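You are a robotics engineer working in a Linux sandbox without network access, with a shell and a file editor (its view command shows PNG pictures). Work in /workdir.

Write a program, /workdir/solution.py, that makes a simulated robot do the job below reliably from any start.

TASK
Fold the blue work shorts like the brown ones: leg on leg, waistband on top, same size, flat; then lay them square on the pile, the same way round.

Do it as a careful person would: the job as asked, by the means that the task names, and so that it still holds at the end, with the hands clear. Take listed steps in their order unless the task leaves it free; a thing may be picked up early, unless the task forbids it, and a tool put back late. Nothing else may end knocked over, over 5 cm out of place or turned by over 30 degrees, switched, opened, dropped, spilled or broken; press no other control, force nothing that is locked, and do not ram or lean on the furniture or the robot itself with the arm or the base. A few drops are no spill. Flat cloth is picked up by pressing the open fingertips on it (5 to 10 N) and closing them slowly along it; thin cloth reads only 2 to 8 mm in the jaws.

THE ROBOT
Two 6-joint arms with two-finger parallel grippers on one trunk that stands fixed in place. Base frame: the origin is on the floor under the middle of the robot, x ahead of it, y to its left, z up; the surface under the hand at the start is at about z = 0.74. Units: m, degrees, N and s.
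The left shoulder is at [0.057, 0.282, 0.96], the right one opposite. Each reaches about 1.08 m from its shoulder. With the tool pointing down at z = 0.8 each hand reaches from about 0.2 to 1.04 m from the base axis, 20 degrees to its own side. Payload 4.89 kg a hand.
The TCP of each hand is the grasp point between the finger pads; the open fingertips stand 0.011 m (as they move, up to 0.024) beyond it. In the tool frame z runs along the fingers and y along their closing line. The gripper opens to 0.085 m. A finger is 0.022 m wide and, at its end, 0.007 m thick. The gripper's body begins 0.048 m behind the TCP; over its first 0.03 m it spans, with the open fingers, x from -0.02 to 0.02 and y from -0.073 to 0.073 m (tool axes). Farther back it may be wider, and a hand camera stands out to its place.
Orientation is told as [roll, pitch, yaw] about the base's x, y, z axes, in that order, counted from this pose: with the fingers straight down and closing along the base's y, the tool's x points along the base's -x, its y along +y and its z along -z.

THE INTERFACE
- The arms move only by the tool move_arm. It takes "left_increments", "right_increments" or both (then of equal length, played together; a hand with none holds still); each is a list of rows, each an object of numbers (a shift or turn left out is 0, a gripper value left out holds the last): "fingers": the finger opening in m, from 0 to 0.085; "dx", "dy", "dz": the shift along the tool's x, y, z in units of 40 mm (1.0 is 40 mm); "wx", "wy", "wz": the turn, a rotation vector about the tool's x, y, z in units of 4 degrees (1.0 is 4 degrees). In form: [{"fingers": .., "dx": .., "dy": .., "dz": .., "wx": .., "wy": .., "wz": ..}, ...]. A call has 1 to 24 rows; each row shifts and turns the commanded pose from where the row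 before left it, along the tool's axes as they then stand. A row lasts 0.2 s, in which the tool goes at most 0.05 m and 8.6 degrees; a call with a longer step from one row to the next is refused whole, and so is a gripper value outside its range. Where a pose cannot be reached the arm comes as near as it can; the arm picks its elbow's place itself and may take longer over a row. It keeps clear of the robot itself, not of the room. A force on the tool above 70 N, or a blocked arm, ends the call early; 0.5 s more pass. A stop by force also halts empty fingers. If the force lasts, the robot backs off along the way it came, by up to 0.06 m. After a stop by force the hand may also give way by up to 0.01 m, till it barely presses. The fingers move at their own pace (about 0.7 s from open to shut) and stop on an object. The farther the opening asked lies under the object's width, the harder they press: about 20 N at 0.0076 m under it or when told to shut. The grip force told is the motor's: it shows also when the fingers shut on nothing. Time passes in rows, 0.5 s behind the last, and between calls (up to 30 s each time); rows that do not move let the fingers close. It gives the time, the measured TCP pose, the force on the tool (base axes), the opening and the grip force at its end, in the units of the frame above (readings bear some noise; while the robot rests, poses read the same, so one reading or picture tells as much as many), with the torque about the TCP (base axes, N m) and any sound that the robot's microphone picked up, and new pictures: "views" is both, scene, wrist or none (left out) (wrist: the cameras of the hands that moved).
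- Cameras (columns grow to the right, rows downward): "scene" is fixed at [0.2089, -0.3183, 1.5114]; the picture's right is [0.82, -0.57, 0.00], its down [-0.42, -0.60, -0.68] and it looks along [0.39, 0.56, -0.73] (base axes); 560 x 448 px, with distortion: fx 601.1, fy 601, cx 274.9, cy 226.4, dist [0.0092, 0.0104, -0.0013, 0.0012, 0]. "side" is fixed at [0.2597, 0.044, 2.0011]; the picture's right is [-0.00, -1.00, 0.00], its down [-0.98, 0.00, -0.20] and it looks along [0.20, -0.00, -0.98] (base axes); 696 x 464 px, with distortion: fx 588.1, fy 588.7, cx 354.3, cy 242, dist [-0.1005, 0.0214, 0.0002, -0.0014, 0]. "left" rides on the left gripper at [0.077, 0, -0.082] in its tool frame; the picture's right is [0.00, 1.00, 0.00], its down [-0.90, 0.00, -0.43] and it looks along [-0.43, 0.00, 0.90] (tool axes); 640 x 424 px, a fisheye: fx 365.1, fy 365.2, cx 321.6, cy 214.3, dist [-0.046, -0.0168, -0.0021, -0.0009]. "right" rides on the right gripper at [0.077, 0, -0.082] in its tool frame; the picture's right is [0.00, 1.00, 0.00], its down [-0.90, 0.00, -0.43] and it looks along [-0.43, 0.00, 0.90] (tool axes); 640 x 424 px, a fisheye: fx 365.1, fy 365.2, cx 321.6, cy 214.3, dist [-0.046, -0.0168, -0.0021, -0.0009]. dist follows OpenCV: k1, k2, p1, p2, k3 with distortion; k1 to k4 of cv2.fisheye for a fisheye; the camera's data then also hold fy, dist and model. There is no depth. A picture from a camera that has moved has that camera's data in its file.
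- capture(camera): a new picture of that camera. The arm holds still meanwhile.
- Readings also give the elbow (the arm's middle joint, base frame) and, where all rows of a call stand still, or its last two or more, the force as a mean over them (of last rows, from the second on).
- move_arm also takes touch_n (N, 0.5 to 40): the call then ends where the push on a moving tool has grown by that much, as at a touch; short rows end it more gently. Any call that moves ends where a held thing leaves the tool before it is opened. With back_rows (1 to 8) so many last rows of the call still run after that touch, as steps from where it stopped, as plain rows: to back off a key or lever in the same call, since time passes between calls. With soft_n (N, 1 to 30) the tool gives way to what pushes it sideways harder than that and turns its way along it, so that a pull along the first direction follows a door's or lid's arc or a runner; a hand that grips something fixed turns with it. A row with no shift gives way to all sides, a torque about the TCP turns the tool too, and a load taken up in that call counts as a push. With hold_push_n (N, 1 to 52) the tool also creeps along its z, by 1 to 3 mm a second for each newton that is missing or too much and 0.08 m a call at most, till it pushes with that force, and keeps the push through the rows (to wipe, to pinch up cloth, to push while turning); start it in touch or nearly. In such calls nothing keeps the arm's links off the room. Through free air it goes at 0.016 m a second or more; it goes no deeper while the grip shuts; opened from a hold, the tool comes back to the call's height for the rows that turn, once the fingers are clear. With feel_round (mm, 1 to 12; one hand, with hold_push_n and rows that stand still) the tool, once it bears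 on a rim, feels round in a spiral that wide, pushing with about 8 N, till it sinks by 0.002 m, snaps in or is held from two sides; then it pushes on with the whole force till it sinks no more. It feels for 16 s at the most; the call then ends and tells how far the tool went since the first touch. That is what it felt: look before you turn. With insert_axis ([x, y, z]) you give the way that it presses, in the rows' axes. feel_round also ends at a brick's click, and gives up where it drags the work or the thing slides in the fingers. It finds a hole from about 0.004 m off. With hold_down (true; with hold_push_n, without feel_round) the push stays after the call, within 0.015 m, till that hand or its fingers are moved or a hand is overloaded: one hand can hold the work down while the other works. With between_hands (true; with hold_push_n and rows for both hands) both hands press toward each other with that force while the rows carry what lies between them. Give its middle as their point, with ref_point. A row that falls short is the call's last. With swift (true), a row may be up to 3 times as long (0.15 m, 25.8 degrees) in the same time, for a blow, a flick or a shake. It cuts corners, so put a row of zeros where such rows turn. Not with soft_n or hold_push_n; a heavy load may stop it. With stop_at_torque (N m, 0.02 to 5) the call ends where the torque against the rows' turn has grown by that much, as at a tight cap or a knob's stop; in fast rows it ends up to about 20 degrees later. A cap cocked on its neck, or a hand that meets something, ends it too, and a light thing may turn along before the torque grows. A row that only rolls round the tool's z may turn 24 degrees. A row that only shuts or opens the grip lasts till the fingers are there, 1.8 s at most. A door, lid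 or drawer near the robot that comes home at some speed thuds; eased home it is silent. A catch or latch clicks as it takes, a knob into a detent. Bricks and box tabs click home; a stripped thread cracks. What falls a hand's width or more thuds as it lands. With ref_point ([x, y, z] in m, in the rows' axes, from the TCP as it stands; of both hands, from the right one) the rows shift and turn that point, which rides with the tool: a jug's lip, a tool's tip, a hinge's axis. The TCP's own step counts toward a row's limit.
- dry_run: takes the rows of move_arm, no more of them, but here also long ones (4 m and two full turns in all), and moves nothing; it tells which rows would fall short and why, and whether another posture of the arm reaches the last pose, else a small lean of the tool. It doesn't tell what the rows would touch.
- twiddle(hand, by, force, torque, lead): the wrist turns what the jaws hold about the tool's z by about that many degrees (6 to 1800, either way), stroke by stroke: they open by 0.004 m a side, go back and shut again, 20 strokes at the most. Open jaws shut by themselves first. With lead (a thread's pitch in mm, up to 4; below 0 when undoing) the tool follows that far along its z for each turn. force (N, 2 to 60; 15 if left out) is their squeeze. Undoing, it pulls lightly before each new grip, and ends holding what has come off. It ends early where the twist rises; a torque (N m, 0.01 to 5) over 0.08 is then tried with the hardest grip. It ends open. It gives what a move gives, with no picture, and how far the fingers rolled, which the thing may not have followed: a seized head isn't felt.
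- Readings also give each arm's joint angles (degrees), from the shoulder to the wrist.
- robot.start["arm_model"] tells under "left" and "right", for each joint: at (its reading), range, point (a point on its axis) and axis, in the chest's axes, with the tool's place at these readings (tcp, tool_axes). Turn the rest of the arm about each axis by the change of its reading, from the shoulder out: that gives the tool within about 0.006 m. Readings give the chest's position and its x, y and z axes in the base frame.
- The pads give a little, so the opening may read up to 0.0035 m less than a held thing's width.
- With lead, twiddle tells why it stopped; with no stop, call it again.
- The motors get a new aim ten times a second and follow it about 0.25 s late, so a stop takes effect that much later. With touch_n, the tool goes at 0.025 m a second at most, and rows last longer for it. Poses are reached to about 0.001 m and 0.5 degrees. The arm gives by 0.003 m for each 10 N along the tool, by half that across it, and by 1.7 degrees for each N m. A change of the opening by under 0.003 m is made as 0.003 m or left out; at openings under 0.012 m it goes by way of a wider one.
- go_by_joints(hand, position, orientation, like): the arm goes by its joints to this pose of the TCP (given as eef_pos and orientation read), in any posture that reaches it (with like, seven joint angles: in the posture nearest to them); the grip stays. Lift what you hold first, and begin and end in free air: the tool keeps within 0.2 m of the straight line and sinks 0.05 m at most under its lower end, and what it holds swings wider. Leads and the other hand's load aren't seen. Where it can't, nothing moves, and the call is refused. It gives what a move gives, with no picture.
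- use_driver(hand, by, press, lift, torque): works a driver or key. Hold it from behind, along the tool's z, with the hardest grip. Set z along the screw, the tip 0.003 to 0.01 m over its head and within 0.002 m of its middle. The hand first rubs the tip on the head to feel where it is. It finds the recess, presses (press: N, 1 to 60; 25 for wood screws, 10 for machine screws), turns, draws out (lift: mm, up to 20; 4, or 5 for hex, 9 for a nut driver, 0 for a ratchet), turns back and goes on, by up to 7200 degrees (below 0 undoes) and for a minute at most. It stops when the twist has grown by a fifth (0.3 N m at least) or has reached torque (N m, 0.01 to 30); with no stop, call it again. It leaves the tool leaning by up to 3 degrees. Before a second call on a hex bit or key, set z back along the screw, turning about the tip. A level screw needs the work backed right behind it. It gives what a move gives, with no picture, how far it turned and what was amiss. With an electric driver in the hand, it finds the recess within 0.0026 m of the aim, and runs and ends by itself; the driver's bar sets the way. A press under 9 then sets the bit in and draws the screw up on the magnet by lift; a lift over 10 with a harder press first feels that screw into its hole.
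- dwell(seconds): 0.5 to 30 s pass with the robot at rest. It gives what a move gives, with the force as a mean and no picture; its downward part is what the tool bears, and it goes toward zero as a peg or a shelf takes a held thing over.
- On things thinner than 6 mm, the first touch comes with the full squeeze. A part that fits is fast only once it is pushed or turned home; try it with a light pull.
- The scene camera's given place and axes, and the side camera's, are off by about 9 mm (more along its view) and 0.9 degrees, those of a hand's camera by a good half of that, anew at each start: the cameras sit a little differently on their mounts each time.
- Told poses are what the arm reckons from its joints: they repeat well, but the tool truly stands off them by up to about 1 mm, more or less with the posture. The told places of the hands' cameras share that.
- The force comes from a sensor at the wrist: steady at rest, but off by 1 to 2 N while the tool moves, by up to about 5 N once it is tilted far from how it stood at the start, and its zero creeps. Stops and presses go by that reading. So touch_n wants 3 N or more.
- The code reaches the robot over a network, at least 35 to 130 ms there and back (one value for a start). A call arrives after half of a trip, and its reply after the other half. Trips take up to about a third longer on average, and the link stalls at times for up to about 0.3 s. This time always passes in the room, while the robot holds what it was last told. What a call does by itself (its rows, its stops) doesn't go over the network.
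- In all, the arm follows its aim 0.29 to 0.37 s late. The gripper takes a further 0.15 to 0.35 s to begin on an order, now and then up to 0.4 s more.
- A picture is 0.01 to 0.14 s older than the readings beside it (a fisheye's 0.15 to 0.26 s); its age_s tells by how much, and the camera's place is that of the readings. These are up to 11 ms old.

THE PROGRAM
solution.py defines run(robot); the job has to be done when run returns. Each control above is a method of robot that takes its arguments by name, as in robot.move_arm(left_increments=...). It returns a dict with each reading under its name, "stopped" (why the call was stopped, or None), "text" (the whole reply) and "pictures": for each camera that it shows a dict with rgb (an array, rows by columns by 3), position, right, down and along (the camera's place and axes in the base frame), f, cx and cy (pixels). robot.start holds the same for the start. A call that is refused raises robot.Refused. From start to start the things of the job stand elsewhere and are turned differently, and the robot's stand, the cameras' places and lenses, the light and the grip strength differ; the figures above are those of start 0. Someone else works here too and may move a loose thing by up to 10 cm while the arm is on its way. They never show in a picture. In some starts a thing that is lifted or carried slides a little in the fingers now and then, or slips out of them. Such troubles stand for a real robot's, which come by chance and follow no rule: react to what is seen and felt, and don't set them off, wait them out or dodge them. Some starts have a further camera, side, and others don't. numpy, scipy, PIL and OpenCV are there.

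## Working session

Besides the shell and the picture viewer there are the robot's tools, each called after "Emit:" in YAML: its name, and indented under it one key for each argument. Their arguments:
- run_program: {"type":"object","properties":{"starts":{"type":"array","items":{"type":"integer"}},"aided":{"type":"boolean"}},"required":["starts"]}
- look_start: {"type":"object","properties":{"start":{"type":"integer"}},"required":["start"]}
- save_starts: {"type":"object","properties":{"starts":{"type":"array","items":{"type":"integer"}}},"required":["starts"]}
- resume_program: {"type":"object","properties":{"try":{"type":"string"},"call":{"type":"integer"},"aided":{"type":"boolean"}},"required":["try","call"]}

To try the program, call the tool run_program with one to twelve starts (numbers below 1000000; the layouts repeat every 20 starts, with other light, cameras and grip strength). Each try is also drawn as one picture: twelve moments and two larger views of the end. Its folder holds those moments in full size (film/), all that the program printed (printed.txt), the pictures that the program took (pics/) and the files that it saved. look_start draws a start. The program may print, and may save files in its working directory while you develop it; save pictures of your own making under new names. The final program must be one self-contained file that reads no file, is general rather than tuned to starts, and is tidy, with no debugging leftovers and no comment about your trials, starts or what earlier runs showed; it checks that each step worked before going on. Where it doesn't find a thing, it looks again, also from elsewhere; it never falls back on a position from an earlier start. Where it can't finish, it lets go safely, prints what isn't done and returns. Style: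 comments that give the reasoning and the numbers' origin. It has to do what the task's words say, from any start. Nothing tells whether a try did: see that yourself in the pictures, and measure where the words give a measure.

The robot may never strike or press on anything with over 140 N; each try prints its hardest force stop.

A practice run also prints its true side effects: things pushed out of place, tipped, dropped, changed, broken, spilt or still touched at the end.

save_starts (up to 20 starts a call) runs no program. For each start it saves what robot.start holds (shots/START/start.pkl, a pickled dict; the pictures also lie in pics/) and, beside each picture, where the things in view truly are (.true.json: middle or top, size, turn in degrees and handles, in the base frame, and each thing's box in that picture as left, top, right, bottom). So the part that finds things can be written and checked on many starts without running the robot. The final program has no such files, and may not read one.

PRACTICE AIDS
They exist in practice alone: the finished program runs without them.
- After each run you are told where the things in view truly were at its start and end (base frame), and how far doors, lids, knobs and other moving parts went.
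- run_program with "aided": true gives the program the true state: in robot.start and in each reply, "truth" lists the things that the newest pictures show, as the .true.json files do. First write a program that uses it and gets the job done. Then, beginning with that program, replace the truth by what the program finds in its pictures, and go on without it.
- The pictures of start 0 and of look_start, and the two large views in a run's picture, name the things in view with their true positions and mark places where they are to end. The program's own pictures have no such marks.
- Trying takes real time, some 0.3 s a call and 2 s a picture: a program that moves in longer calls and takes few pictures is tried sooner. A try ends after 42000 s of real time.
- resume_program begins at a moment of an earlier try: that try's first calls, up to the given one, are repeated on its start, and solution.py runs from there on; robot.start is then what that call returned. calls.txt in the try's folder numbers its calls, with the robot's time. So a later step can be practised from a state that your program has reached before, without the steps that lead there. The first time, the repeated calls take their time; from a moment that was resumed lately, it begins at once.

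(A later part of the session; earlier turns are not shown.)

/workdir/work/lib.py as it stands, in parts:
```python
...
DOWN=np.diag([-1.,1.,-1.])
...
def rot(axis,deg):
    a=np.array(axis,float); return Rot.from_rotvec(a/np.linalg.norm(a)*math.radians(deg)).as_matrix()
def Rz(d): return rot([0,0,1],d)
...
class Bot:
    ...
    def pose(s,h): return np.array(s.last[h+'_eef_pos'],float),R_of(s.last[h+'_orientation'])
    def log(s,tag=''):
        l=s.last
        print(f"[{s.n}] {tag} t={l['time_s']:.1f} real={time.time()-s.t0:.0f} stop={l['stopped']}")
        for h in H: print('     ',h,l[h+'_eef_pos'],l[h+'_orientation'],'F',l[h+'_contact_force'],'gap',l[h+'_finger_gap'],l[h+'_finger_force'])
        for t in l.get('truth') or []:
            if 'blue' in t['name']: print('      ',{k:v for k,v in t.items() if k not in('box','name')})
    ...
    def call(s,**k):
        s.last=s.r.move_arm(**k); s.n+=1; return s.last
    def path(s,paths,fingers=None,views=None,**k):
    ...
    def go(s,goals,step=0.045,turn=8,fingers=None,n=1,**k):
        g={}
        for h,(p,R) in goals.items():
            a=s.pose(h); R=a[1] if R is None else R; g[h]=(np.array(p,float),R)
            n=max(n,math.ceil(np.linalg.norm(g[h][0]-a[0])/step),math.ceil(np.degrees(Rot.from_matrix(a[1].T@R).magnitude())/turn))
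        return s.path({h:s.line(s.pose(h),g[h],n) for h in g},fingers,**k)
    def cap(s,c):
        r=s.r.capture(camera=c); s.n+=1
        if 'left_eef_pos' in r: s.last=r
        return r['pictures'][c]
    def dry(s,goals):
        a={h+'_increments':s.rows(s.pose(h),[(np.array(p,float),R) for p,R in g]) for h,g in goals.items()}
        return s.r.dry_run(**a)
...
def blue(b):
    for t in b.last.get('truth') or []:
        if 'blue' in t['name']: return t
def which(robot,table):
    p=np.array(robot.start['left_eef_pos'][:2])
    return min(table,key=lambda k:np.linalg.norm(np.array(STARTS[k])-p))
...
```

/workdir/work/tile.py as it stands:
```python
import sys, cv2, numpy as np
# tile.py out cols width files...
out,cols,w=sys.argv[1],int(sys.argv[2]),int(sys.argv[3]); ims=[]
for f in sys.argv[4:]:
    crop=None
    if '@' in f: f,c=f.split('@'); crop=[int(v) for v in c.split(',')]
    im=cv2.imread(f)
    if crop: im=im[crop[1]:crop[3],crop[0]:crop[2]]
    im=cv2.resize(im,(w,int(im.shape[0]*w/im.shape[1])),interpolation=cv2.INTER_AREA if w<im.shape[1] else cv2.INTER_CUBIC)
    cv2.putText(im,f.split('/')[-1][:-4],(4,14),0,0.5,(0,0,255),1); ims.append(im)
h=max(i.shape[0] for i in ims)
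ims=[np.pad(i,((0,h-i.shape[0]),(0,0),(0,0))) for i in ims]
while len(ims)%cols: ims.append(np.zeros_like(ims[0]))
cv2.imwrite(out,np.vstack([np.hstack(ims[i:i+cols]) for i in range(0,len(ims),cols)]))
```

```bash
cd /workdir; cat >> work/lib.py <<'E'
def tip(W): return 0.024-0.057*(1-math.sqrt(1-(max(W/2-0.006,0)/0.057)**2))
def half(u): return float(np.interp(u,[0,0.17,0.19,0.25,0.3,0.35,0.4,0.445,0.48],[0.317,0.30,0.287,0.279,0.266,0.246,0.222,0.198,0.198]))
def toe(R,W):
    """offset from the TCP to the lowest edge of the fingertips"""
    return R[:,2]*tip(W)-R[:,0]*0.011*np.clip(R[2,0]/0.1,-1,1)
def smooth(s): return 0.5*s+0.5*(0.5-0.5*math.cos(math.pi*s))
def pinch(b,G,W,F,shift,top,n=8,shut=0.0,views='both'):
    """G: hand -> (xy, R)"""
    b.go({h:(np.r_[G[h][0],top+0.003]-toe(G[h][1],W),G[h][1]) for h in G},fingers={h:W for h in G},step=0.03); b.log('low')
    a={}
    for h in G:
        R=G[h][1]; rows=[{}]*5; w0=W
        for i in range(n):
            w=W+(0.004-W)*(i+1)/n
            d=R.T@(np.r_[shift,0]/n)-np.array([0,0,tip(w)-tip(w0)])*0.7; w0=w
            rows.append({'fingers':float(w),'dx':float(d[0]/0.04),'dy':float(d[1]/0.04),'dz':float(d[2]/0.04)})
        a[h+'_increments']=rows+[{'fingers':shut}]
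    b.call(**a,hold_push_n=F,views=views); b.log('shut')
E
cat > work/e3.py <<'E'
PILE={0:(0.454,-0.467,-83),8:(0.476,-0.487,-87),7:(0.432,-0.518,-79),14:(0.454,-0.526,-69)}
def run(robot):
    L=dict(hem='left',th=20,tw=-5,xh=0,xw=40,W=0.055,F=7,W2=0.075,F2=9,uh=0.035,uw=0.455,k=0.75)
    V={8:dict(L),2:dict(L,W=0.045,W2=0.085,F2=10,xw=0,xh=-15),7:dict(L,W=0.065,tw=-20,W2=0.06),
       0:dict(L,hem='right',th=25,tw=14,xh=10,xw=30,uw=0.44,uh=0.045),14:dict(L,th=25,xh=10,F=10,W2=0.085,F2=6),4:dict(L,F=5,W2=0.075,F2=14,k=0.55)}
    k=which(robot,V); v=V[k]; print(k,v)
    b=Bot(robot); b.log('start')
    t=blue(b); x0=t['own_corners'][0][0]; yc=t['neck'][1]; W=v['W']
    pile=[t for t in robot.start['truth'] if 'brown' in t['name'] and t['centre'][2]>0.76]
    hem=v['hem']; waist='left' if hem=='right' else 'right'
    U={hem:v['uh'],waist:v['uw']}; TY={hem:v['th'],waist:v['tw']}; TX={hem:v['xh'],waist:v['xw']}
    G={h:(np.array([x0+U[h],yc+half(U[h])-0.009-W/2]),rot([0,1,0],TY[h])@DOWN) for h in H}
    if hem=='right': b.go({'left':([0.72,0.25,0.95],G['left'][1]),'right':([0.33,0.0,0.88],G['right'][1])})
    b.go({h:(np.r_[G[h][0],0.80]-toe(G[h][1],W),G[h][1]) for h in H},fingers={h:W for h in H}); b.log('over')
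    pinch(b,G,W,v['F'],[0,-(W-0.008)/2],0.744); b.cap('side')
    N=22; paths={}
    for h in H:
        p,R0=b.pose(h); P=p+toe(R0,0); Lh=P[1]-yc; pts=[]; loc=R0.T@toe(R0,0)
        for i in range(1,N+1):
            s=smooth(i/N); c=1-2*s; z=v['k']*Lh*(1-abs(c)**1.3)**(1/1.3)
            R=rot([1,0,0],TX[h]*min(1,max(0,(s-0.2)/0.7)))@R0
            pts.append((np.array([P[0],yc+Lh*c,0.744+z+0.016*s])-R@loc,R))
        paths[h]=pts
    print(b.dry(paths)['text'])
    b.path(paths,views='both'); b.log('end'); b.cap('side')
    rows=[{'fingers':0.02},{'fingers':0.035},{'fingers':0.05}]
    b.call(left_increments=rows,right_increments=rows,views='both'); b.log('open')
    b.go({h:(b.pose(h)[0]+[0,-0.02,0.07],None) for h in H},step=0.025); b.log('up')
    b.go({'left':([0.42,0.12,1.05],DOWN),'right':([0.55,-0.33,1.05],DOWN)},views='both'); b.log('away'); b.cap('side')
    pile=pile or [t for t in b.last['truth'] if 'brown' in t['name'] and t['centre'][2]>0.76]
    t=blue(b); oc=np.array(t['own_corners']); xw=t['neck'][0]; yr=oc[0][1]; yc2=yr+0.317
    RL,RR=Rz(-90)@DOWN,Rz(90)@DOWN; W2=v['W2']; xf=xw-0.278
    G={'left':(np.array([xf,yc2-0.055]),RL),'right':(np.array([xf,yc2-0.255]),RR)}
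    b.go({h:(np.r_[G[h][0],0.83],G[h][1]) for h in H},fingers={h:W2 for h in H}); b.log('over2')
    pinch(b,G,W2,v['F2'],[0,0],0.749,n=10); b.cap('side')
    b.go({h:(b.pose(h)[0]+[0,0,0.06],None) for h in H},step=0.02,views='both'); b.log('lift')
    b.go({h:(b.pose(h)[0]+[0,0,0.25],None) for h in H},step=0.03,views='both'); b.log('lift'); b.cap('side')
    if min(b.last[h+'_finger_gap'] for h in H)<0.002: return
    c=np.array(pile[0]['centre']); Q=Rz(pile[0]['yaw']+90); print(pile[0])
    def at(a,z): return {h:(c*[1,1,0]+Q@[a,0.1585-{'left':0.055,'right':0.255}[h],z],Q@G[h][1]) for h in H}
    b.go(at(0.139+0.10,1.075),step=0.035,turn=4,views='both'); b.log('over pile'); b.cap('side')
    b.go(at(-0.139+0.03,0.772+0.024+0.016),step=0.03,views='both'); b.log('laid'); b.cap('side')
    rows=[{'fingers':0.03},{'fingers':0.045},{'fingers':0.06}]
    b.call(left_increments=rows,right_increments=rows,views='both'); b.log('open')
    b.go({h:(b.pose(h)[0]+[0,0,0.07],None) for h in H},step=0.025); b.log('up')
    b.go({'left':([0.5,0.1,1.05],DOWN),'right':(c*[1,1,0]+[0,0,1.08],DOWN)},views='both'); b.log('away'); b.cap('side')
E
cat work/lib.py work/e3.py > solution.py
```

```text
(no output)
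```

Emit:
run_program:
  starts: [8,2,7,0,14,4]
  aided: true

```text
start 8: the program ran to its end; ended at 53 s after 26 calls; force stops 0; side effects: none; picture: runs/005_start8/film.png
truly, at the start (base frame, m): blue work shorts middle [0.488, 0.03, 0.743], its own corners (two of the hem, then the upper outer ends) [[0.25, -0.287, 0.746], [0.25, 0.347, 0.746], [0.73, 0.229, 0.746], [0.729, -0.165, 0.75]], the middle of its top edge [0.73, 0.03, 0.743], 100% lying open; folded brown shorts middle [0.476, -0.487, 0.764], turned -87.0 degrees; folded brown shorts middle [0.481, -0.481, 0.748], turned -90.0 degrees
truly, at the end (base frame, m): blue work shorts middle [0.437, -0.445, 0.788], its own corners (two of the hem, then the upper outer ends) [[0.475, -0.576, 0.773], [0.459, -0.437, 0.773], [0.602, -0.416, 0.813], [0.588, -0.461, 0.776]], the middle of its top edge [0.547, -0.297, 0.754], 26% lying open; folded brown shorts middle [0.476, -0.487, 0.764], turned -87.0 degrees; folded brown shorts middle [0.481, -0.481, 0.748], turned -90.0 degrees
tre': [0.608, -0.319, 0.959], 'corners': [[0.591, -0.494, 0.888], [0.62, -0.481, 1.034], [0.635, -0.216, 0.838], [0.599, -0.193, 1.068]], 'top_z': 1.082, 'own_corners': [[0.591, -0.494, 0.888], [0.549, -0.375, 0.871], [0.662, -0.335, 0.827], [0.603, -0.381, 0.805]], 'lies_open': 0.08, 'neck': [0.628, -0.214, 0.802]}
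[20] laid t=45.0 real=1267 stop=None
      left [0.3634, -0.3873, 0.8138] [0.3, 0.0, -87.2] F [0.7, -3.2, 3.2] gap 0.0088 34.8
      right [0.3711, -0.5902, 0.8143] [0.0, 0.0, 93.0] F [2.0, 6.7, 0.8] gap 0.0044 36.8
       {'centre': [0.436, -0.445, 0.787], 'corners': [[0.342, -0.36, 0.791], [0.375, -0.632, 0.786], [0.617, -0.427, 0.787], [0.547, -0.296, 0.755]], 'top_z': 0.825, 'own_corners': [[0.475, -0.576, 0.773], [0.458, -0.438, 0.774], [0.596, -0.409, 0.811], [0.587, -0.461, 0.776]], 'lies_open': 0.26, 'neck': [0.547, -0.296, 0.755]}
[22] open t=48.3 real=1347 stop=None
      left [0.3629, -0.3882, 0.8146] [0.4, -0.1, -87.2] F [-0.3, 0.0, 0.5] gap 0.0595 0.1
      right [0.3716, -0.5904, 0.8144] [-0.2, -0.3, 92.9] F [0.2, 0.3, -0.1] gap 0.0605 0.0
       {'centre': [0.439, -0.445, 0.787], 'corners': [[0.332, -0.363, 0.782], [0.371, -0.626, 0.783], [0.618, -0.429, 0.781], [0.547, -0.296, 0.755]], 'top_z': 0.827, 'own_corners': [[0.475, -0.576, 0.773], [0.459, -0.437, 0.773], [0.604, -0.418, 0.813], [0.588, -0.461, 0.775]], 'lies_open': 0.26, 'neck': [0.547, -0.296, 0.755]}
[23] up t=49.7 real=1372 stop=None
      left [0.3628, -0.3855, 0.8815] [0.0, 0.2, -86.7] F [0.3, 0.4, -0.5] gap 0.0595 0.1
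      right [0.3708, -0.5909, 0.8837] [0.1, 0.2, 92.9] F [0.0, 0.5, -0.5] gap 0.0605 0.0
       {'centre': [0.437, -0.445, 0.788], 'corners': [[0.331, -0.364, 0.782], [0.37, -0.626, 0.782], [0.618, -0.429, 0.783], [0.547, -0.297, 0.754]], 'top_z': 0.832, 'own_corners': [[0.475, -0.576, 0.773], [0.459, -0.437, 0.773], [0.602, -0.416, 0.813], [0.588, -0.461, 0.776]], 'lies_open': 0.26, 'neck': [0.547, -0.297, 0.754]}
[24] away t=53.0 real=1385 stop=None
      left [0.5014, 0.0986, 1.0516] [0.1, 0.0, -0.1] F [0.1, 0.3, -0.6] gap 0.0595 0.0
      right [0.4764, -0.4867, 1.0803] [-0.2, 0.2, 0.3] F [0.2, -0.2, -0.2] gap 0.0605 0.0
       {'centre': [0.437, -0.445, 0.788], 'corners': [[0.331, -0.364, 0.781], [0.37, -0.626, 0.782], [0.618, -0.429, 0.783], [0.547, -0.297, 0.754]], 'top_z': 0.832, 'own_corners': [[0.475, -0.576, 0.773], [0.459, -0.437, 0.773], [0.602, -0.416, 0.813], [0.588, -0.461, 0.776]], 'lies_open': 0.26, 'neck': [0.547, -0.297, 0.754]}

start 2: the program ran to its end; ended at 59 s after 26 calls; force stops 0; side effects: none; picture: runs/005_start2/film.png
truly, at the start (base frame, m): blue work shorts middle [0.488, 0.03, 0.743], its own corners (two of the hem, then the upper outer ends) [[0.25, -0.287, 0.746], [0.25, 0.347, 0.746], [0.73, 0.229, 0.746], [0.729, -0.165, 0.75]], the middle of its top edge [0.73, 0.03, 0.743], 100% lying open
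truly, at the end (base frame, m): blue work shorts middle [0.366, -0.445, 0.777], its own corners (two of the hem, then the upper outer ends) [[0.429, -0.56, 0.773], [0.342, -0.485, 0.776], [0.53, -0.457, 0.814], [0.522, -0.452, 0.776]], the middle of its top edge [0.488, -0.298, 0.754], 28% lying open; folded brown shorts middle [0.437, -0.531, 0.764], turned -109.0 degrees; folded brown shorts middle [0.445, -0.527, 0.748], turned -112.0 degrees
ntre': [0.557, -0.347, 0.958], 'corners': [[0.469, -0.44, 0.904], [0.53, -0.5, 0.992], [0.618, -0.245, 0.837], [0.521, -0.231, 0.883]], 'top_z': 1.087, 'own_corners': [[0.516, -0.505, 0.87], [0.474, -0.413, 0.901], [0.603, -0.391, 0.823], [0.545, -0.396, 0.803]], 'lies_open': 0.08, 'neck': [0.612, -0.243, 0.808]}
[20] laid t=49.9 real=1392 stop=None
      left [0.3691, -0.3972, 0.8156] [0.4, -0.1, -109.0] F [1.1, -0.1, 8.3] gap 0.0073 26.5
      right [0.3022, -0.5854, 0.8124] [-0.2, -0.2, 71.0] F [2.2, 4.0, 2.5] gap 0.0059 22.6
       {'centre': [0.383, -0.449, 0.785], 'corners': [[0.327, -0.334, 0.795], [0.292, -0.604, 0.807], [0.545, -0.468, 0.801], [0.484, -0.293, 0.746]], 'top_z': 0.832, 'own_corners': [[0.429, -0.56, 0.773], [0.344, -0.487, 0.774], [0.545, -0.468, 0.801], [0.523, -0.451, 0.774]], 'lies_open': 0.24, 'neck': [0.489, -0.299, 0.754]}
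[22] open t=53.4 real=1472 stop=None
      left [0.3695, -0.3981, 0.8177] [0.5, -0.2, -108.9] F [-0.1, 0.3, 0.0] gap 0.0605 0.4
      right [0.3022, -0.5852, 0.8122] [-0.2, 0.0, 71.0] F [-0.2, 0.1, 0.1] gap 0.0601 0.2
       {'centre': [0.379, -0.447, 0.786], 'corners': [[0.312, -0.334, 0.771], [0.289, -0.604, 0.791], [0.544, -0.465, 0.803], [0.483, -0.293, 0.746]], 'top_z': 0.838, 'own_corners': [[0.429, -0.56, 0.773], [0.343, -0.486, 0.775], [0.544, -0.465, 0.803], [0.523, -0.451, 0.774]], 'lies_open': 0.25, 'neck': [0.488, -0.298, 0.754]}
[23] up t=54.8 real=1494 stop=None
      left [0.3682, -0.3962, 0.8803] [0.1, 0.2, -108.9] F [-0.3, 0.2, 0.0] gap 0.0605 0.1
      right [0.3028, -0.586, 0.8823] [-0.2, 0.0, 71.0] F [-0.2, -0.6, 0.1] gap 0.0601 0.0
       {'centre': [0.366, -0.445, 0.777], 'corners': [[0.234, -0.372, 0.754], [0.283, -0.602, 0.785], [0.538, -0.454, 0.786], [0.484, -0.294, 0.745]], 'top_z': 0.828, 'own_corners': [[0.429, -0.56, 0.773], [0.342, -0.485, 0.776], [0.53, -0.456, 0.814], [0.522, -0.452, 0.776]], 'lies_open': 0.28, 'neck': [0.488, -0.298, 0.754]}
[24] away t=58.3 real=1514 stop=None
      left [0.5012, 0.0996, 1.0507] [-0.1, 0.1, -0.2] F [-0.4, 0.0, 0.3] gap 0.0605 0.0
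      right [0.4381, -0.5323, 1.0793] [-0.3, 0.3, -0.2] F [-0.7, -0.8, 0.3] gap 0.0601 0.2
       {'centre': [0.366, -0.445, 0.777], 'corners': [[0.24, -0.362, 0.76], [0.283, -0.602, 0.785], [0.538, -0.454, 0.786], [0.484, -0.294, 0.745]], 'top_z': 0.827, 'own_corners': [[0.429, -0.56, 0.773], [0.342, -0.485, 0.776], [0.53, -0.457, 0.814], [0.522, -0.452, 0.776]], 'lies_open': 0.28, 'neck': [0.488, -0.298, 0.754]}

start 7: the program ran to its end; ended at 56 s after 26 calls; force stops 0; side effects: none; picture: runs/005_start7/film.png
truly, at the start (base frame, m): blue work shorts middle [0.488, 0.03, 0.743], its own corners (two of the hem, then the upper outer ends) [[0.25, -0.287, 0.746], [0.25, 0.347, 0.746], [0.73, 0.229, 0.746], [0.729, -0.165, 0.75]], the middle of its top edge [0.73, 0.03, 0.743], 100% lying open
truly, at the end (base frame, m): blue work shorts middle [0.417, -0.479, 0.787], its own corners (two of the hem, then the upper outer ends) [[0.503, -0.593, 0.773], [0.433, -0.464, 0.773], [0.589, -0.48, 0.817], [0.578, -0.493, 0.769]], the middle of its top edge [0.534, -0.324, 0.779], 29% lying open; folded brown shorts middle [0.432, -0.518, 0.764], turned -79.0 degrees; folded brown shorts middle [0.437, -0.511, 0.748], turned -82.0 degrees
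 40.5
       {'centre': [0.599, -0.338, 0.951], 'corners': [[0.533, -0.427, 0.876], [0.609, -0.517, 0.874], [0.637, -0.228, 0.826], [0.562, -0.226, 1.029]], 'top_z': 1.075, 'own_corners': [[0.609, -0.517, 0.874], [0.54, -0.386, 0.864], [0.675, -0.343, 0.824], [0.623, -0.398, 0.802]], 'lies_open': 0.09, 'neck': [0.627, -0.22, 0.805]}
[20] laid t=47.9 real=1298 stop=None
      left [0.3279, -0.4201, 0.8337] [0.2, 0.3, -79.4] F [0.9, -2.5, 0.1] gap 0.0073 17.4
      right [0.36, -0.6208, 0.8295] [0.0, -0.1, 100.5] F [-0.1, 4.5, 0.2] gap 0.0043 40.5
       {'centre': [0.419, -0.479, 0.79], 'corners': [[0.303, -0.395, 0.794], [0.372, -0.662, 0.803], [0.594, -0.485, 0.81], [0.534, -0.323, 0.78]], 'top_z': 0.835, 'own_corners': [[0.503, -0.593, 0.773], [0.433, -0.464, 0.774], [0.594, -0.485, 0.81], [0.578, -0.493, 0.768]], 'lies_open': 0.28, 'neck': [0.534, -0.323, 0.78]}
[22] open t=50.5 real=1356 stop=None
      left [0.3291, -0.4193, 0.8337] [0.1, 0.2, -79.4] F [0.1, 0.4, -0.2] gap 0.0601 0.1
      right [0.3601, -0.6203, 0.8296] [0.1, 0.0, 100.5] F [0.3, -0.1, 0.4] gap 0.0604 0.0
       {'centre': [0.419, -0.479, 0.787], 'corners': [[0.291, -0.406, 0.793], [0.363, -0.659, 0.779], [0.594, -0.485, 0.81], [0.534, -0.323, 0.779]], 'top_z': 0.83, 'own_corners': [[0.503, -0.593, 0.773], [0.433, -0.464, 0.773], [0.594, -0.485, 0.81], [0.578, -0.493, 0.768]], 'lies_open': 0.28, 'neck': [0.534, -0.323, 0.779]}
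[23] up t=52.8 real=1388 stop=None
      left [0.3292, -0.4193, 0.9041] [0.1, 0.3, -79.4] F [-0.1, -0.1, -0.4] gap 0.0604 0.0
      right [0.3612, -0.622, 0.8991] [0.1, 0.0, 100.5] F [0.1, 0.5, 0.1] gap 0.0604 0.0
       {'centre': [0.417, -0.479, 0.787], 'corners': [[0.286, -0.395, 0.793], [0.35, -0.653, 0.8], [0.589, -0.48, 0.817], [0.534, -0.324, 0.779]], 'top_z': 0.822, 'own_corners': [[0.503, -0.593, 0.773], [0.433, -0.464, 0.773], [0.589, -0.48, 0.817], [0.578, -0.493, 0.769]], 'lies_open': 0.29, 'neck': [0.534, -0.324, 0.779]}
[24] away t=56.1 real=1397 stop=None
      left [0.498, 0.1014, 1.0487] [-0.3, 0.1, 0.3] F [-0.1, 0.0, -0.1] gap 0.0601 0.0
      right [0.4322, -0.5181, 1.0802] [0.0, 0.1, 0.2] F [0.0, -0.4, 0.6] gap 0.0604 0.4
       {'centre': [0.417, -0.479, 0.787], 'corners': [[0.286, -0.395, 0.793], [0.35, -0.653, 0.8], [0.589, -0.48, 0.817], [0.534, -0.324, 0.779]], 'top_z': 0.822, 'own_corners': [[0.503, -0.593, 0.773], [0.433, -0.464, 0.773], [0.589, -0.48, 0.817], [0.578, -0.493, 0.769]], 'lies_open': 0.29, 'neck': [0.534, -0.324, 0.779]}

start 0: the program ran to its end; ended at 51 s after 27 calls; force stops 0; side effects: none; picture: runs/005_start0/film.png
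truly, at the start (base frame, m): blue work shorts middle [0.488, 0.03, 0.743], its own corners (two of the hem, then the upper outer ends) [[0.25, -0.287, 0.746], [0.25, 0.347, 0.746], [0.73, 0.229, 0.746], [0.729, -0.165, 0.75]], the middle of its top edge [0.73, 0.03, 0.743], 100% lying open; folded brown shorts middle [0.454, -0.467, 0.764], turned -83.0 degrees
truly, at the end (base frame, m): blue work shorts middle [0.435, -0.416, 0.786], its own corners (two of the hem, then the upper outer ends) [[0.5, -0.635, 0.764], [0.474, -0.339, 0.773], [0.572, -0.365, 0.794], [0.598, -0.492, 0.773]], the middle of its top edge [0.587, -0.306, 0.771], 33% lying open; folded brown shorts middle [0.454, -0.467, 0.764], turned -83.0 degrees; folded brown shorts middle [0.459, -0.46, 0.748], turned -85.0 degrees
1.1] gap 0.0048 19.7
       {'centre': [0.618, -0.313, 0.946], 'corners': [[0.514, -0.213, 0.934], [0.636, -0.548, 0.905], [0.636, -0.548, 0.905], [0.663, -0.228, 0.825]], 'top_z': 1.077, 'own_corners': [[0.636, -0.548, 0.905], [0.555, -0.293, 0.85], [0.655, -0.264, 0.821], [0.639, -0.425, 0.797]], 'lies_open': 0.1, 'neck': [0.649, -0.239, 0.779]}
[21] laid t=43.3 real=1144 stop=None
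      left [0.3332, -0.3765, 0.8143] [0.4, 0.0, -83.3] F [1.1, 1.2, 2.9] gap 0.0055 13.2
      right [0.356, -0.5765, 0.815] [0.3, 0.1, 96.8] F [1.4, 0.9, 0.5] gap 0.0053 20.0
       {'centre': [0.434, -0.417, 0.786], 'corners': [[0.334, -0.315, 0.785], [0.36, -0.621, 0.79], [0.501, -0.633, 0.764], [0.586, -0.298, 0.78]], 'top_z': 0.825, 'own_corners': [[0.501, -0.633, 0.764], [0.473, -0.339, 0.773], [0.569, -0.364, 0.794], [0.597, -0.493, 0.772]], 'lies_open': 0.33, 'neck': [0.587, -0.306, 0.774]}
[23] open t=46.1 real=1212 stop=None
      left [0.3336, -0.3765, 0.8144] [0.3, 0.1, -83.3] F [-1.7, -0.4, 0.6] gap 0.0595 0.1
      right [0.3561, -0.576, 0.8147] [0.4, 0.0, 97.2] F [0.0, 0.1, 0.5] gap 0.06 0.1
       {'centre': [0.437, -0.416, 0.786], 'corners': [[0.355, -0.295, 0.744], [0.343, -0.614, 0.789], [0.5, -0.635, 0.764], [0.587, -0.297, 0.776]], 'top_z': 0.829, 'own_corners': [[0.5, -0.635, 0.764], [0.474, -0.339, 0.773], [0.574, -0.37, 0.799], [0.598, -0.492, 0.772]], 'lies_open': 0.33, 'neck': [0.587, -0.306, 0.771]}
[24] up t=47.5 real=1239 stop=None
      left [0.3333, -0.3763, 0.8823] [0.3, 0.0, -83.3] F [0.0, 0.2, 0.1] gap 0.06 0.0
      right [0.3562, -0.576, 0.8848] [0.4, 0.1, 97.2] F [0.5, 0.1, -0.3] gap 0.06 0.1
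       {'centre': [0.435, -0.416, 0.786], 'corners': [[0.331, -0.316, 0.775], [0.343, -0.614, 0.788], [0.5, -0.635, 0.764], [0.587, -0.297, 0.776]], 'top_z': 0.825, 'own_corners': [[0.5, -0.635, 0.764], [0.474, -0.339, 0.773], [0.572, -0.365, 0.794], [0.598, -0.492, 0.773]], 'lies_open': 0.33, 'neck': [0.587, -0.306, 0.771]}
[25] away t=50.8 real=1256 stop=None
      left [0.4994, 0.1003, 1.0495] [0.0, 0.4, 0.1] F [-0.1, -0.1, 0.1] gap 0.06 0.0
      right [0.4534, -0.4676, 1.0789] [-0.2, 0.0, -0.1] F [0.8, -0.1, 0.1] gap 0.06 0.0
       {'centre': [0.435, -0.416, 0.786], 'corners': [[0.331, -0.316, 0.775], [0.343, -0.614, 0.788], [0.5, -0.635, 0.764], [0.587, -0.297, 0.776]], 'top_z': 0.825, 'own_corners': [[0.5, -0.635, 0.764], [0.474, -0.339, 0.773], [0.572, -0.365, 0.794], [0.598, -0.492, 0.773]], 'lies_open': 0.33, 'neck': [0.587, -0.306, 0.771]}

start 14: the program ran to its end; ended at 56 s after 26 calls; force stops 0; side effects: none; picture: runs/005_start14/film.png
truly, at the start (base frame, m): blue work shorts middle [0.488, 0.03, 0.743], its own corners (two of the hem, then the upper outer ends) [[0.25, -0.287, 0.746], [0.25, 0.347, 0.746], [0.729, 0.229, 0.746], [0.729, -0.165, 0.75]], the middle of its top edge [0.73, 0.03, 0.743], 100% lying open; folded brown shorts middle [0.454, -0.526, 0.764], turned -69.0 degrees; folded brown shorts middle [0.457, -0.519, 0.748], turned -72.0 degrees
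truly, at the end (base frame, m): blue work shorts middle [0.43, -0.484, 0.784], its own corners (two of the hem, then the upper outer ends) [[0.56, -0.577, 0.773], [0.496, -0.514, 0.773], [0.6, -0.466, 0.808], [0.594, -0.463, 0.771]], the middle of its top edge [0.512, -0.312, 0.759], 30% lying open; folded brown shorts middle [0.454, -0.526, 0.764], turned -69.0 degrees; folded brown shorts middle [0.457, -0.519, 0.748], turned -72.0 degrees
 1.058], [0.605, -0.206, 0.836]], 'top_z': 1.089, 'own_corners': [[0.641, -0.49, 0.867], [0.593, -0.424, 0.882], [0.671, -0.347, 0.827], [0.624, -0.377, 0.805]], 'lies_open': 0.09, 'neck': [0.597, -0.205, 0.816]}
[20] laid t=47.7 real=1305 stop=stopped in row 15 (left hand): the arm was blocked (arm near the other arm); the commanded pose is now the measured one
      left [0.3536, -0.4367, 0.8495] [-0.1, 0.1, -69.6] F [0.5, -3.7, -1.2] gap 0.0084 14.9
      right [0.4257, -0.6317, 0.8506] [-0.4, 0.0, 110.2] F [-1.9, 1.7, -1.1] gap 0.0059 11.7
       {'centre': [0.439, -0.481, 0.794], 'corners': [[0.32, -0.417, 0.798], [0.441, -0.668, 0.817], [0.605, -0.467, 0.802], [0.512, -0.312, 0.76]], 'top_z': 0.864, 'own_corners': [[0.56, -0.577, 0.773], [0.496, -0.514, 0.773], [0.605, -0.467, 0.802], [0.594, -0.463, 0.769]], 'lies_open': 0.26, 'neck': [0.512, -0.312, 0.76]}
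[22] open t=50.5 real=1360 stop=None
      left [0.3549, -0.4345, 0.8503] [-0.1, 0.0, -69.5] F [0.3, 0.4, -0.4] gap 0.0605 0.0
      right [0.4262, -0.6307, 0.851] [-0.4, 0.2, 110.2] F [-0.1, 0.2, 0.3] gap 0.0598 0.0
       {'centre': [0.433, -0.484, 0.787], 'corners': [[0.312, -0.42, 0.799], [0.403, -0.672, 0.8], [0.569, -0.581, 0.783], [0.512, -0.312, 0.759]], 'top_z': 0.853, 'own_corners': [[0.56, -0.577, 0.773], [0.496, -0.514, 0.773], [0.605, -0.467, 0.802], [0.594, -0.463, 0.769]], 'lies_open': 0.29, 'neck': [0.512, -0.312, 0.759]}
[23] up t=52.0 real=1382 stop=None
      left [0.3544, -0.4329, 0.92] [-0.1, -0.2, -69.5] F [-0.1, 0.6, -0.2] gap 0.0605 0.0
      right [0.4261, -0.6306, 0.9212] [-0.4, 0.2, 110.2] F [-0.1, 0.2, -0.1] gap 0.0598 0.1
       {'centre': [0.43, -0.484, 0.784], 'corners': [[0.276, -0.435, 0.797], [0.401, -0.671, 0.8], [0.569, -0.581, 0.783], [0.512, -0.312, 0.759]], 'top_z': 0.82, 'own_corners': [[0.56, -0.577, 0.773], [0.496, -0.514, 0.773], [0.6, -0.466, 0.808], [0.594, -0.463, 0.771]], 'lies_open': 0.3, 'neck': [0.512, -0.312, 0.759]}
[24] away t=55.6 real=1396 stop=None
      left [0.5009, 0.0974, 1.0536] [0.2, -0.1, -0.3] F [0.2, 0.1, -0.2] gap 0.0605 0.1
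      right [0.4545, -0.5254, 1.0799] [-0.4, -0.1, -0.2] F [0.0, 0.2, -0.8] gap 0.0598 0.2
       {'centre': [0.43, -0.484, 0.784], 'corners': [[0.276, -0.435, 0.798], [0.401, -0.671, 0.8], [0.569, -0.581, 0.783], [0.512, -0.312, 0.759]], 'top_z': 0.82, 'own_corners': [[0.56, -0.577, 0.773], [0.496, -0.514, 0.773], [0.6, -0.466, 0.808], [0.594, -0.463, 0.771]], 'lies_open': 0.3, 'neck': [0.512, -0.312, 0.759]}

start 4: the program ran to its end; ended at 50 s after 26 calls; force stops 0; side effects: none; picture: runs/005_start4/film.png
truly, at the start (base frame, m): blue work shorts middle [0.488, 0.03, 0.743], its own corners (two of the hem, then the upper outer ends) [[0.25, -0.287, 0.746], [0.25, 0.347, 0.746], [0.73, 0.229, 0.746], [0.729, -0.165, 0.75]], the middle of its top edge [0.73, 0.03, 0.743], 100% lying open
truly, at the end (base frame, m): blue work shorts middle [0.366, -0.468, 0.79], its own corners (two of the hem, then the upper outer ends) [[0.344, -0.585, 0.773], [0.377, -0.503, 0.778], [0.549, -0.472, 0.809], [0.513, -0.508, 0.778]], the middle of its top edge [0.485, -0.334, 0.743], 25% lying open; folded brown shorts middle [0.394, -0.526, 0.764], turned -96.0 degrees; folded brown shorts middle [0.4, -0.521, 0.748], turned -99.0 degrees
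  {'centre': [0.561, -0.352, 0.958], 'corners': [[0.479, -0.506, 0.905], [0.552, -0.498, 1.051], [0.616, -0.254, 0.822], [0.57, -0.223, 1.071]], 'top_z': 1.083, 'own_corners': [[0.479, -0.506, 0.905], [0.487, -0.418, 0.884], [0.635, -0.382, 0.825], [0.57, -0.425, 0.807]], 'lies_open': 0.1, 'neck': [0.603, -0.248, 0.8]}
[20] laid t=41.9 real=1185 stop=None
      left [0.3183, -0.398, 0.8374] [0.1, -0.3, -95.7] F [-1.3, -5.1, 0.3] gap 0.0092 22.3
      right [0.2931, -0.5988, 0.832] [0.0, 0.1, 84.1] F [1.9, 7.1, 1.1] gap 0.0052 17.3
       {'centre': [0.369, -0.469, 0.793], 'corners': [[0.29, -0.365, 0.799], [0.281, -0.628, 0.812], [0.556, -0.489, 0.794], [0.491, -0.333, 0.751]], 'top_z': 0.846, 'own_corners': [[0.344, -0.585, 0.773], [0.376, -0.503, 0.78], [0.556, -0.489, 0.794], [0.514, -0.508, 0.778]], 'lies_open': 0.23, 'neck': [0.485, -0.334, 0.743]}
[22] open t=45.7 real=1270 stop=None
      left [0.3187, -0.3992, 0.8351] [0.2, -0.3, -95.6] F [2.4, -0.8, -4.9] gap 0.0595 0.1
      right [0.2925, -0.5983, 0.8321] [0.0, -0.2, 84.2] F [-0.1, 0.3, 0.3] gap 0.0601 0.0
       {'centre': [0.367, -0.469, 0.79], 'corners': [[0.279, -0.365, 0.79], [0.275, -0.629, 0.803], [0.551, -0.475, 0.807], [0.491, -0.333, 0.751]], 'top_z': 0.847, 'own_corners': [[0.344, -0.585, 0.773], [0.377, -0.503, 0.778], [0.551, -0.475, 0.807], [0.513, -0.508, 0.778]], 'lies_open': 0.24, 'neck': [0.485, -0.334, 0.743]}
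[23] up t=46.7 real=1288 stop=None
      left [0.3191, -0.399, 0.8382] [-0.5, 0.3, -95.7] F [4.4, -5.0, -3.1] gap 0.0601 0.1
      right [0.2933, -0.6007, 0.8562] [0.0, 0.4, 84.0] F [0.0, 0.0, -0.1] gap 0.0601 0.0
       {'centre': [0.367, -0.469, 0.79], 'corners': [[0.279, -0.365, 0.79], [0.275, -0.629, 0.803], [0.55, -0.475, 0.807], [0.491, -0.333, 0.751]], 'top_z': 0.848, 'own_corners': [[0.344, -0.585, 0.773], [0.377, -0.503, 0.778], [0.55, -0.475, 0.807], [0.513, -0.508, 0.778]], 'lies_open': 0.24, 'neck': [0.485, -0.334, 0.743]}
[24] away t=50.0 real=1331 stop=None
      left [0.4995, 0.1008, 1.0489] [-0.5, -0.3, -0.4] F [-0.4, -0.1, 0.2] gap 0.0605 0.0
      right [0.3945, -0.5264, 1.0797] [0.1, -0.3, -0.3] F [0.0, 0.0, -0.3] gap 0.0601 0.1
       {'centre': [0.366, -0.468, 0.79], 'corners': [[0.272, -0.37, 0.794], [0.274, -0.628, 0.803], [0.552, -0.468, 0.781], [0.491, -0.333, 0.751]], 'top_z': 0.845, 'own_corners': [[0.344, -0.585, 0.773], [0.377, -0.503, 0.778], [0.549, -0.472, 0.809], [0.513, -0.508, 0.778]], 'lies_open': 0.25, 'neck': [0.485, -0.334, 0.743]}
```

```bash
cd /workdir; for d in runs/005*; do echo $d; grep "^\[" $d/printed.txt | tail -1; done
```

```text
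runs/005_start0
[25] away t=50.8 real=1256 stop=None
runs/005_start14
[24] away t=55.6 real=1396 stop=None
runs/005_start2
[24] away t=58.3 real=1514 stop=None
runs/005_start4
[24] away t=50.0 real=1331 stop=None
runs/005_start7
[24] away t=56.1 real=1397 stop=None
runs/005_start8
[24] away t=53.0 real=1385 stop=None
```

```bash
cd /workdir; cat > work/sum.py <<'E'
import sys,re,ast
for d in sys.argv[2:]:
    print('==',d); L=open(d+'/printed.txt').read().split('\n'); print(L[0][:200]); tags=sys.argv[1].split(',')
    for i,l in enumerate(L):
        m=re.match(r'\[(\d+)\] (.*) t=',l)
        if 'fall short' in l: print(l[:200])
        if m and m.group(2) in tags:
            g=[re.search(r'gap (\S+) (\S+)',L[i+j]).group(1) for j in (1,2)]
            s=f"{m.group(2):6s} gaps {g}"
            if 'centre' in L[i+3]:
                t=ast.literal_eval(L[i+3].strip()); s+=f" {t['own_corners']} neck {t['neck']} top {t['top_z']}"
            print(s)
E
python3 work/sum.py shut,end,away runs/005_start* | awk '/==/{n=0} {n++; if(n<7) print}'; ls runs/005_start8/pics | grep side.png | tr '\n' ' '
F=""; for s in 8 2 7 0 14 4; do F="$F $(ls runs/005_start$s/pics/*side.png | sed -n '3p;4p;6p' | tr '\n' ' ')"; done; python3 work/tile.py work/t.png 3 480 $F
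```

```text
== runs/005_start0
0 {'hem': 'right', 'th': 25, 'tw': 14, 'xh': 10, 'xw': 30, 'W': 0.055, 'F': 7, 'W2': 0.075, 'F2': 9, 'uh': 0.045, 'uw': 0.44, 'k': 0.75}
shut   gaps ['0.0084', '0.0096'] [[0.25, -0.288, 0.744], [0.256, 0.304, 0.753], [0.723, 0.192, 0.742], [0.729, -0.165, 0.749]] neck [0.729, 0.031, 0.743] top 0.77
left hand would fall short: row 18, 19, 20, 21 (row 18: joint 3 at its end (1 is at the shoulder); short by 0.016 m and 2.0 degrees; no clear posture reaches the last pose from here)
end    gaps ['0.0079', '0.0089'] [[0.25, -0.287, 0.744], [0.252, -0.142, 0.824], [0.72, -0.04, 0.811], [0.729, -0.165, 0.749]] neck [0.73, 0.026, 0.743] top 0.853
away   gaps ['0.0499', '0.0504'] [[0.25, -0.287, 0.744], [0.246, -0.15, 0.751], [0.711, -0.037, 0.764], [0.729, -0.165, 0.749]] neck [0.73, 0.027, 0.743] top 0.786
== runs/005_start14
14 {'hem': 'left', 'th': 25, 'tw': -5, 'xh': 10, 'xw': 40, 'W': 0.055, 'F': 10, 'W2': 0.085, 'F2': 6, 'uh': 0.035, 'uw': 0.455, 'k': 0.75}
shut   gaps ['0.0091', '0.0088'] [[0.256, -0.286, 0.743], [0.254, 0.302, 0.754], [0.729, 0.185, 0.743], [0.733, -0.158, 0.749]] neck [0.731, 0.037, 0.742] top 0.764
end    gaps ['0.0088', '0.0088'] [[0.255, -0.285, 0.743], [0.252, -0.203, 0.765], [0.725, -0.1, 0.76], [0.733, -0.162, 0.749]] neck [0.734, 0.019, 0.756] top 0.789
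away   gaps ['0.05', '0.0504'] [[0.254, -0.284, 0.743], [0.251, -0.203, 0.756], [0.719, -0.143, 0.787], [0.732, -0.173, 0.749]] neck [0.738, 0.011, 0.756] top 0.787
shut   gaps ['0.0084', '0.008'] [[0.284, -0.279, 0.744], [0.288, -0.201, 0.755], [0.69, -0.124, 0.787], [0.705, -0.152, 0.749]] neck [0.692, 0.032, 0.755] top 0.8
== runs/005_start2
2 {'hem': 'left', 'th': 20, 'tw': -5, 'xh': -15, 'xw': 0, 'W': 0.045, 'F': 7, 'W2': 0.085, 'F2': 10, 'uh': 0.035, 'uw': 0.455, 'k': 0.75}
shut   gaps ['0.004', '0.0048'] [[0.254, -0.285, 0.744], [0.256, 0.31, 0.75], [0.729, 0.191, 0.741], [0.732, -0.159, 0.749]] neck [0.731, 0.037, 0.742] top 0.763
end    gaps ['0.004', '0.0048'] [[0.253, -0.283, 0.742], [0.254, -0.218, 0.756], [0.726, -0.114, 0.752], [0.732, -0.162, 0.749]] neck [0.733, 0.009, 0.759] top 0.777
away   gaps ['0.0504', '0.0499'] [[0.253, -0.283, 0.743], [0.254, -0.219, 0.753], [0.721, -0.134, 0.78], [0.732, -0.162, 0.749]] neck [0.733, 0.01, 0.759] top 0.78
shut   gaps ['0.0073', '0.0064'] [[0.297, -0.286, 0.744], [0.295, -0.223, 0.756], [0.691, -0.142, 0.783], [0.704, -0.154, 0.748]] neck [0.694, 0.018, 0.765] top 0.791
== runs/005_start4
4 {'hem': 'left', 'th': 20, 'tw': -5, 'xh': 0, 'xw': 40, 'W': 0.055, 'F': 5, 'W2': 0.075, 'F2': 14, 'uh': 0.035, 'uw': 0.455, 'k': 0.55}
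shut   gaps ['0.0036', '0.0088'] [[0.257, -0.287, 0.743], [0.256, 0.298, 0.755], [0.729, 0.184, 0.744], [0.734, -0.157, 0.749]] neck [0.731, 0.038, 0.742] top 0.769
end    gaps ['0.0036', '0.0088'] [[0.256, -0.287, 0.742], [0.255, -0.205, 0.76], [0.722, -0.099, 0.761], [0.734, -0.164, 0.749]] neck [0.732, 0.017, 0.758] top 0.788
away   gaps ['0.0497', '0.0504'] [[0.255, -0.287, 0.742], [0.247, -0.205, 0.752], [0.714, -0.101, 0.772], [0.733, -0.172, 0.749]] neck [0.734, 0.01, 0.758] top 0.773
shut   gaps ['0.0096', '0.0052'] [[0.293, -0.288, 0.742], [0.278, -0.213, 0.754], [0.685, -0.137, 0.785], [0.697, -0.18, 0.749]] neck [0.706, 0.002, 0.757] top 0.794
== runs/005_start7
7 {'hem': 'left', 'th': 20, 'tw': -20, 'xh': 0, 'xw': 40, 'W': 0.065, 'F': 7, 'W2': 0.06, 'F2': 9, 'uh': 0.035, 'uw': 0.455, 'k': 0.75}
shut   gaps ['0.004', '0.0053'] [[0.253, -0.286, 0.743], [0.254, 0.289, 0.741], [0.732, 0.169, 0.741], [0.732, -0.163, 0.749]] neck [0.733, 0.033, 0.742] top 0.773
end    gaps ['0.004', '0.0053'] [[0.253, -0.284, 0.742], [0.253, -0.202, 0.75], [0.727, -0.093, 0.761], [0.732, -0.168, 0.749]] neck [0.736, 0.013, 0.755] top 0.787
away   gaps ['0.0502', '0.0502'] [[0.252, -0.283, 0.743], [0.247, -0.204, 0.748], [0.72, -0.098, 0.764], [0.729, -0.177, 0.749]] neck [0.738, 0.007, 0.755] top 0.771
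shut   gaps ['0.0076', '0.0043'] [[0.284, -0.289, 0.742], [0.27, -0.226, 0.745], [0.696, -0.096, 0.765], [0.707, -0.173, 0.749]] neck [0.71, 0.012, 0.756] top 0.785
== runs/005_start8
8 {'hem': 'left', 'th': 20, 'tw': -5, 'xh': 0, 'xw': 40, 'W': 0.055, 'F': 7, 'W2': 0.075, 'F2': 9, 'uh': 0.035, 'uw': 0.455, 'k': 0.75}
shut   gaps ['0.0037', '0.0082'] [[0.257, -0.287, 0.743], [0.256, 0.299, 0.755], [0.729, 0.184, 0.744], [0.734, -0.157, 0.749]] neck [0.731, 0.038, 0.742] top 0.77
end    gaps ['0.0037', '0.0082'] [[0.256, -0.287, 0.742], [0.252, -0.207, 0.759], [0.72, -0.1, 0.761], [0.734, -0.16, 0.749]] neck [0.73, 0.018, 0.759] top 0.784
away   gaps ['0.0503', '0.05'] [[0.256, -0.286, 0.743], [0.246, -0.203, 0.754], [0.713, -0.106, 0.771], [0.732, -0.17, 0.749]] neck [0.733, 0.01, 0.759] top 0.773
shut   gaps ['0.0095', '0.0071'] [[0.287, -0.283, 0.743], [0.271, -0.208, 0.753], [0.686, -0.12, 0.783], [0.704, -0.166, 0.749]] neck [0.7, 0.014, 0.759] top 0.791
000_side.png 004_side.png 007_side.png 011_side.png 015_side.png 018_side.png 020_side.png 022_side.png 026_side.png 
```

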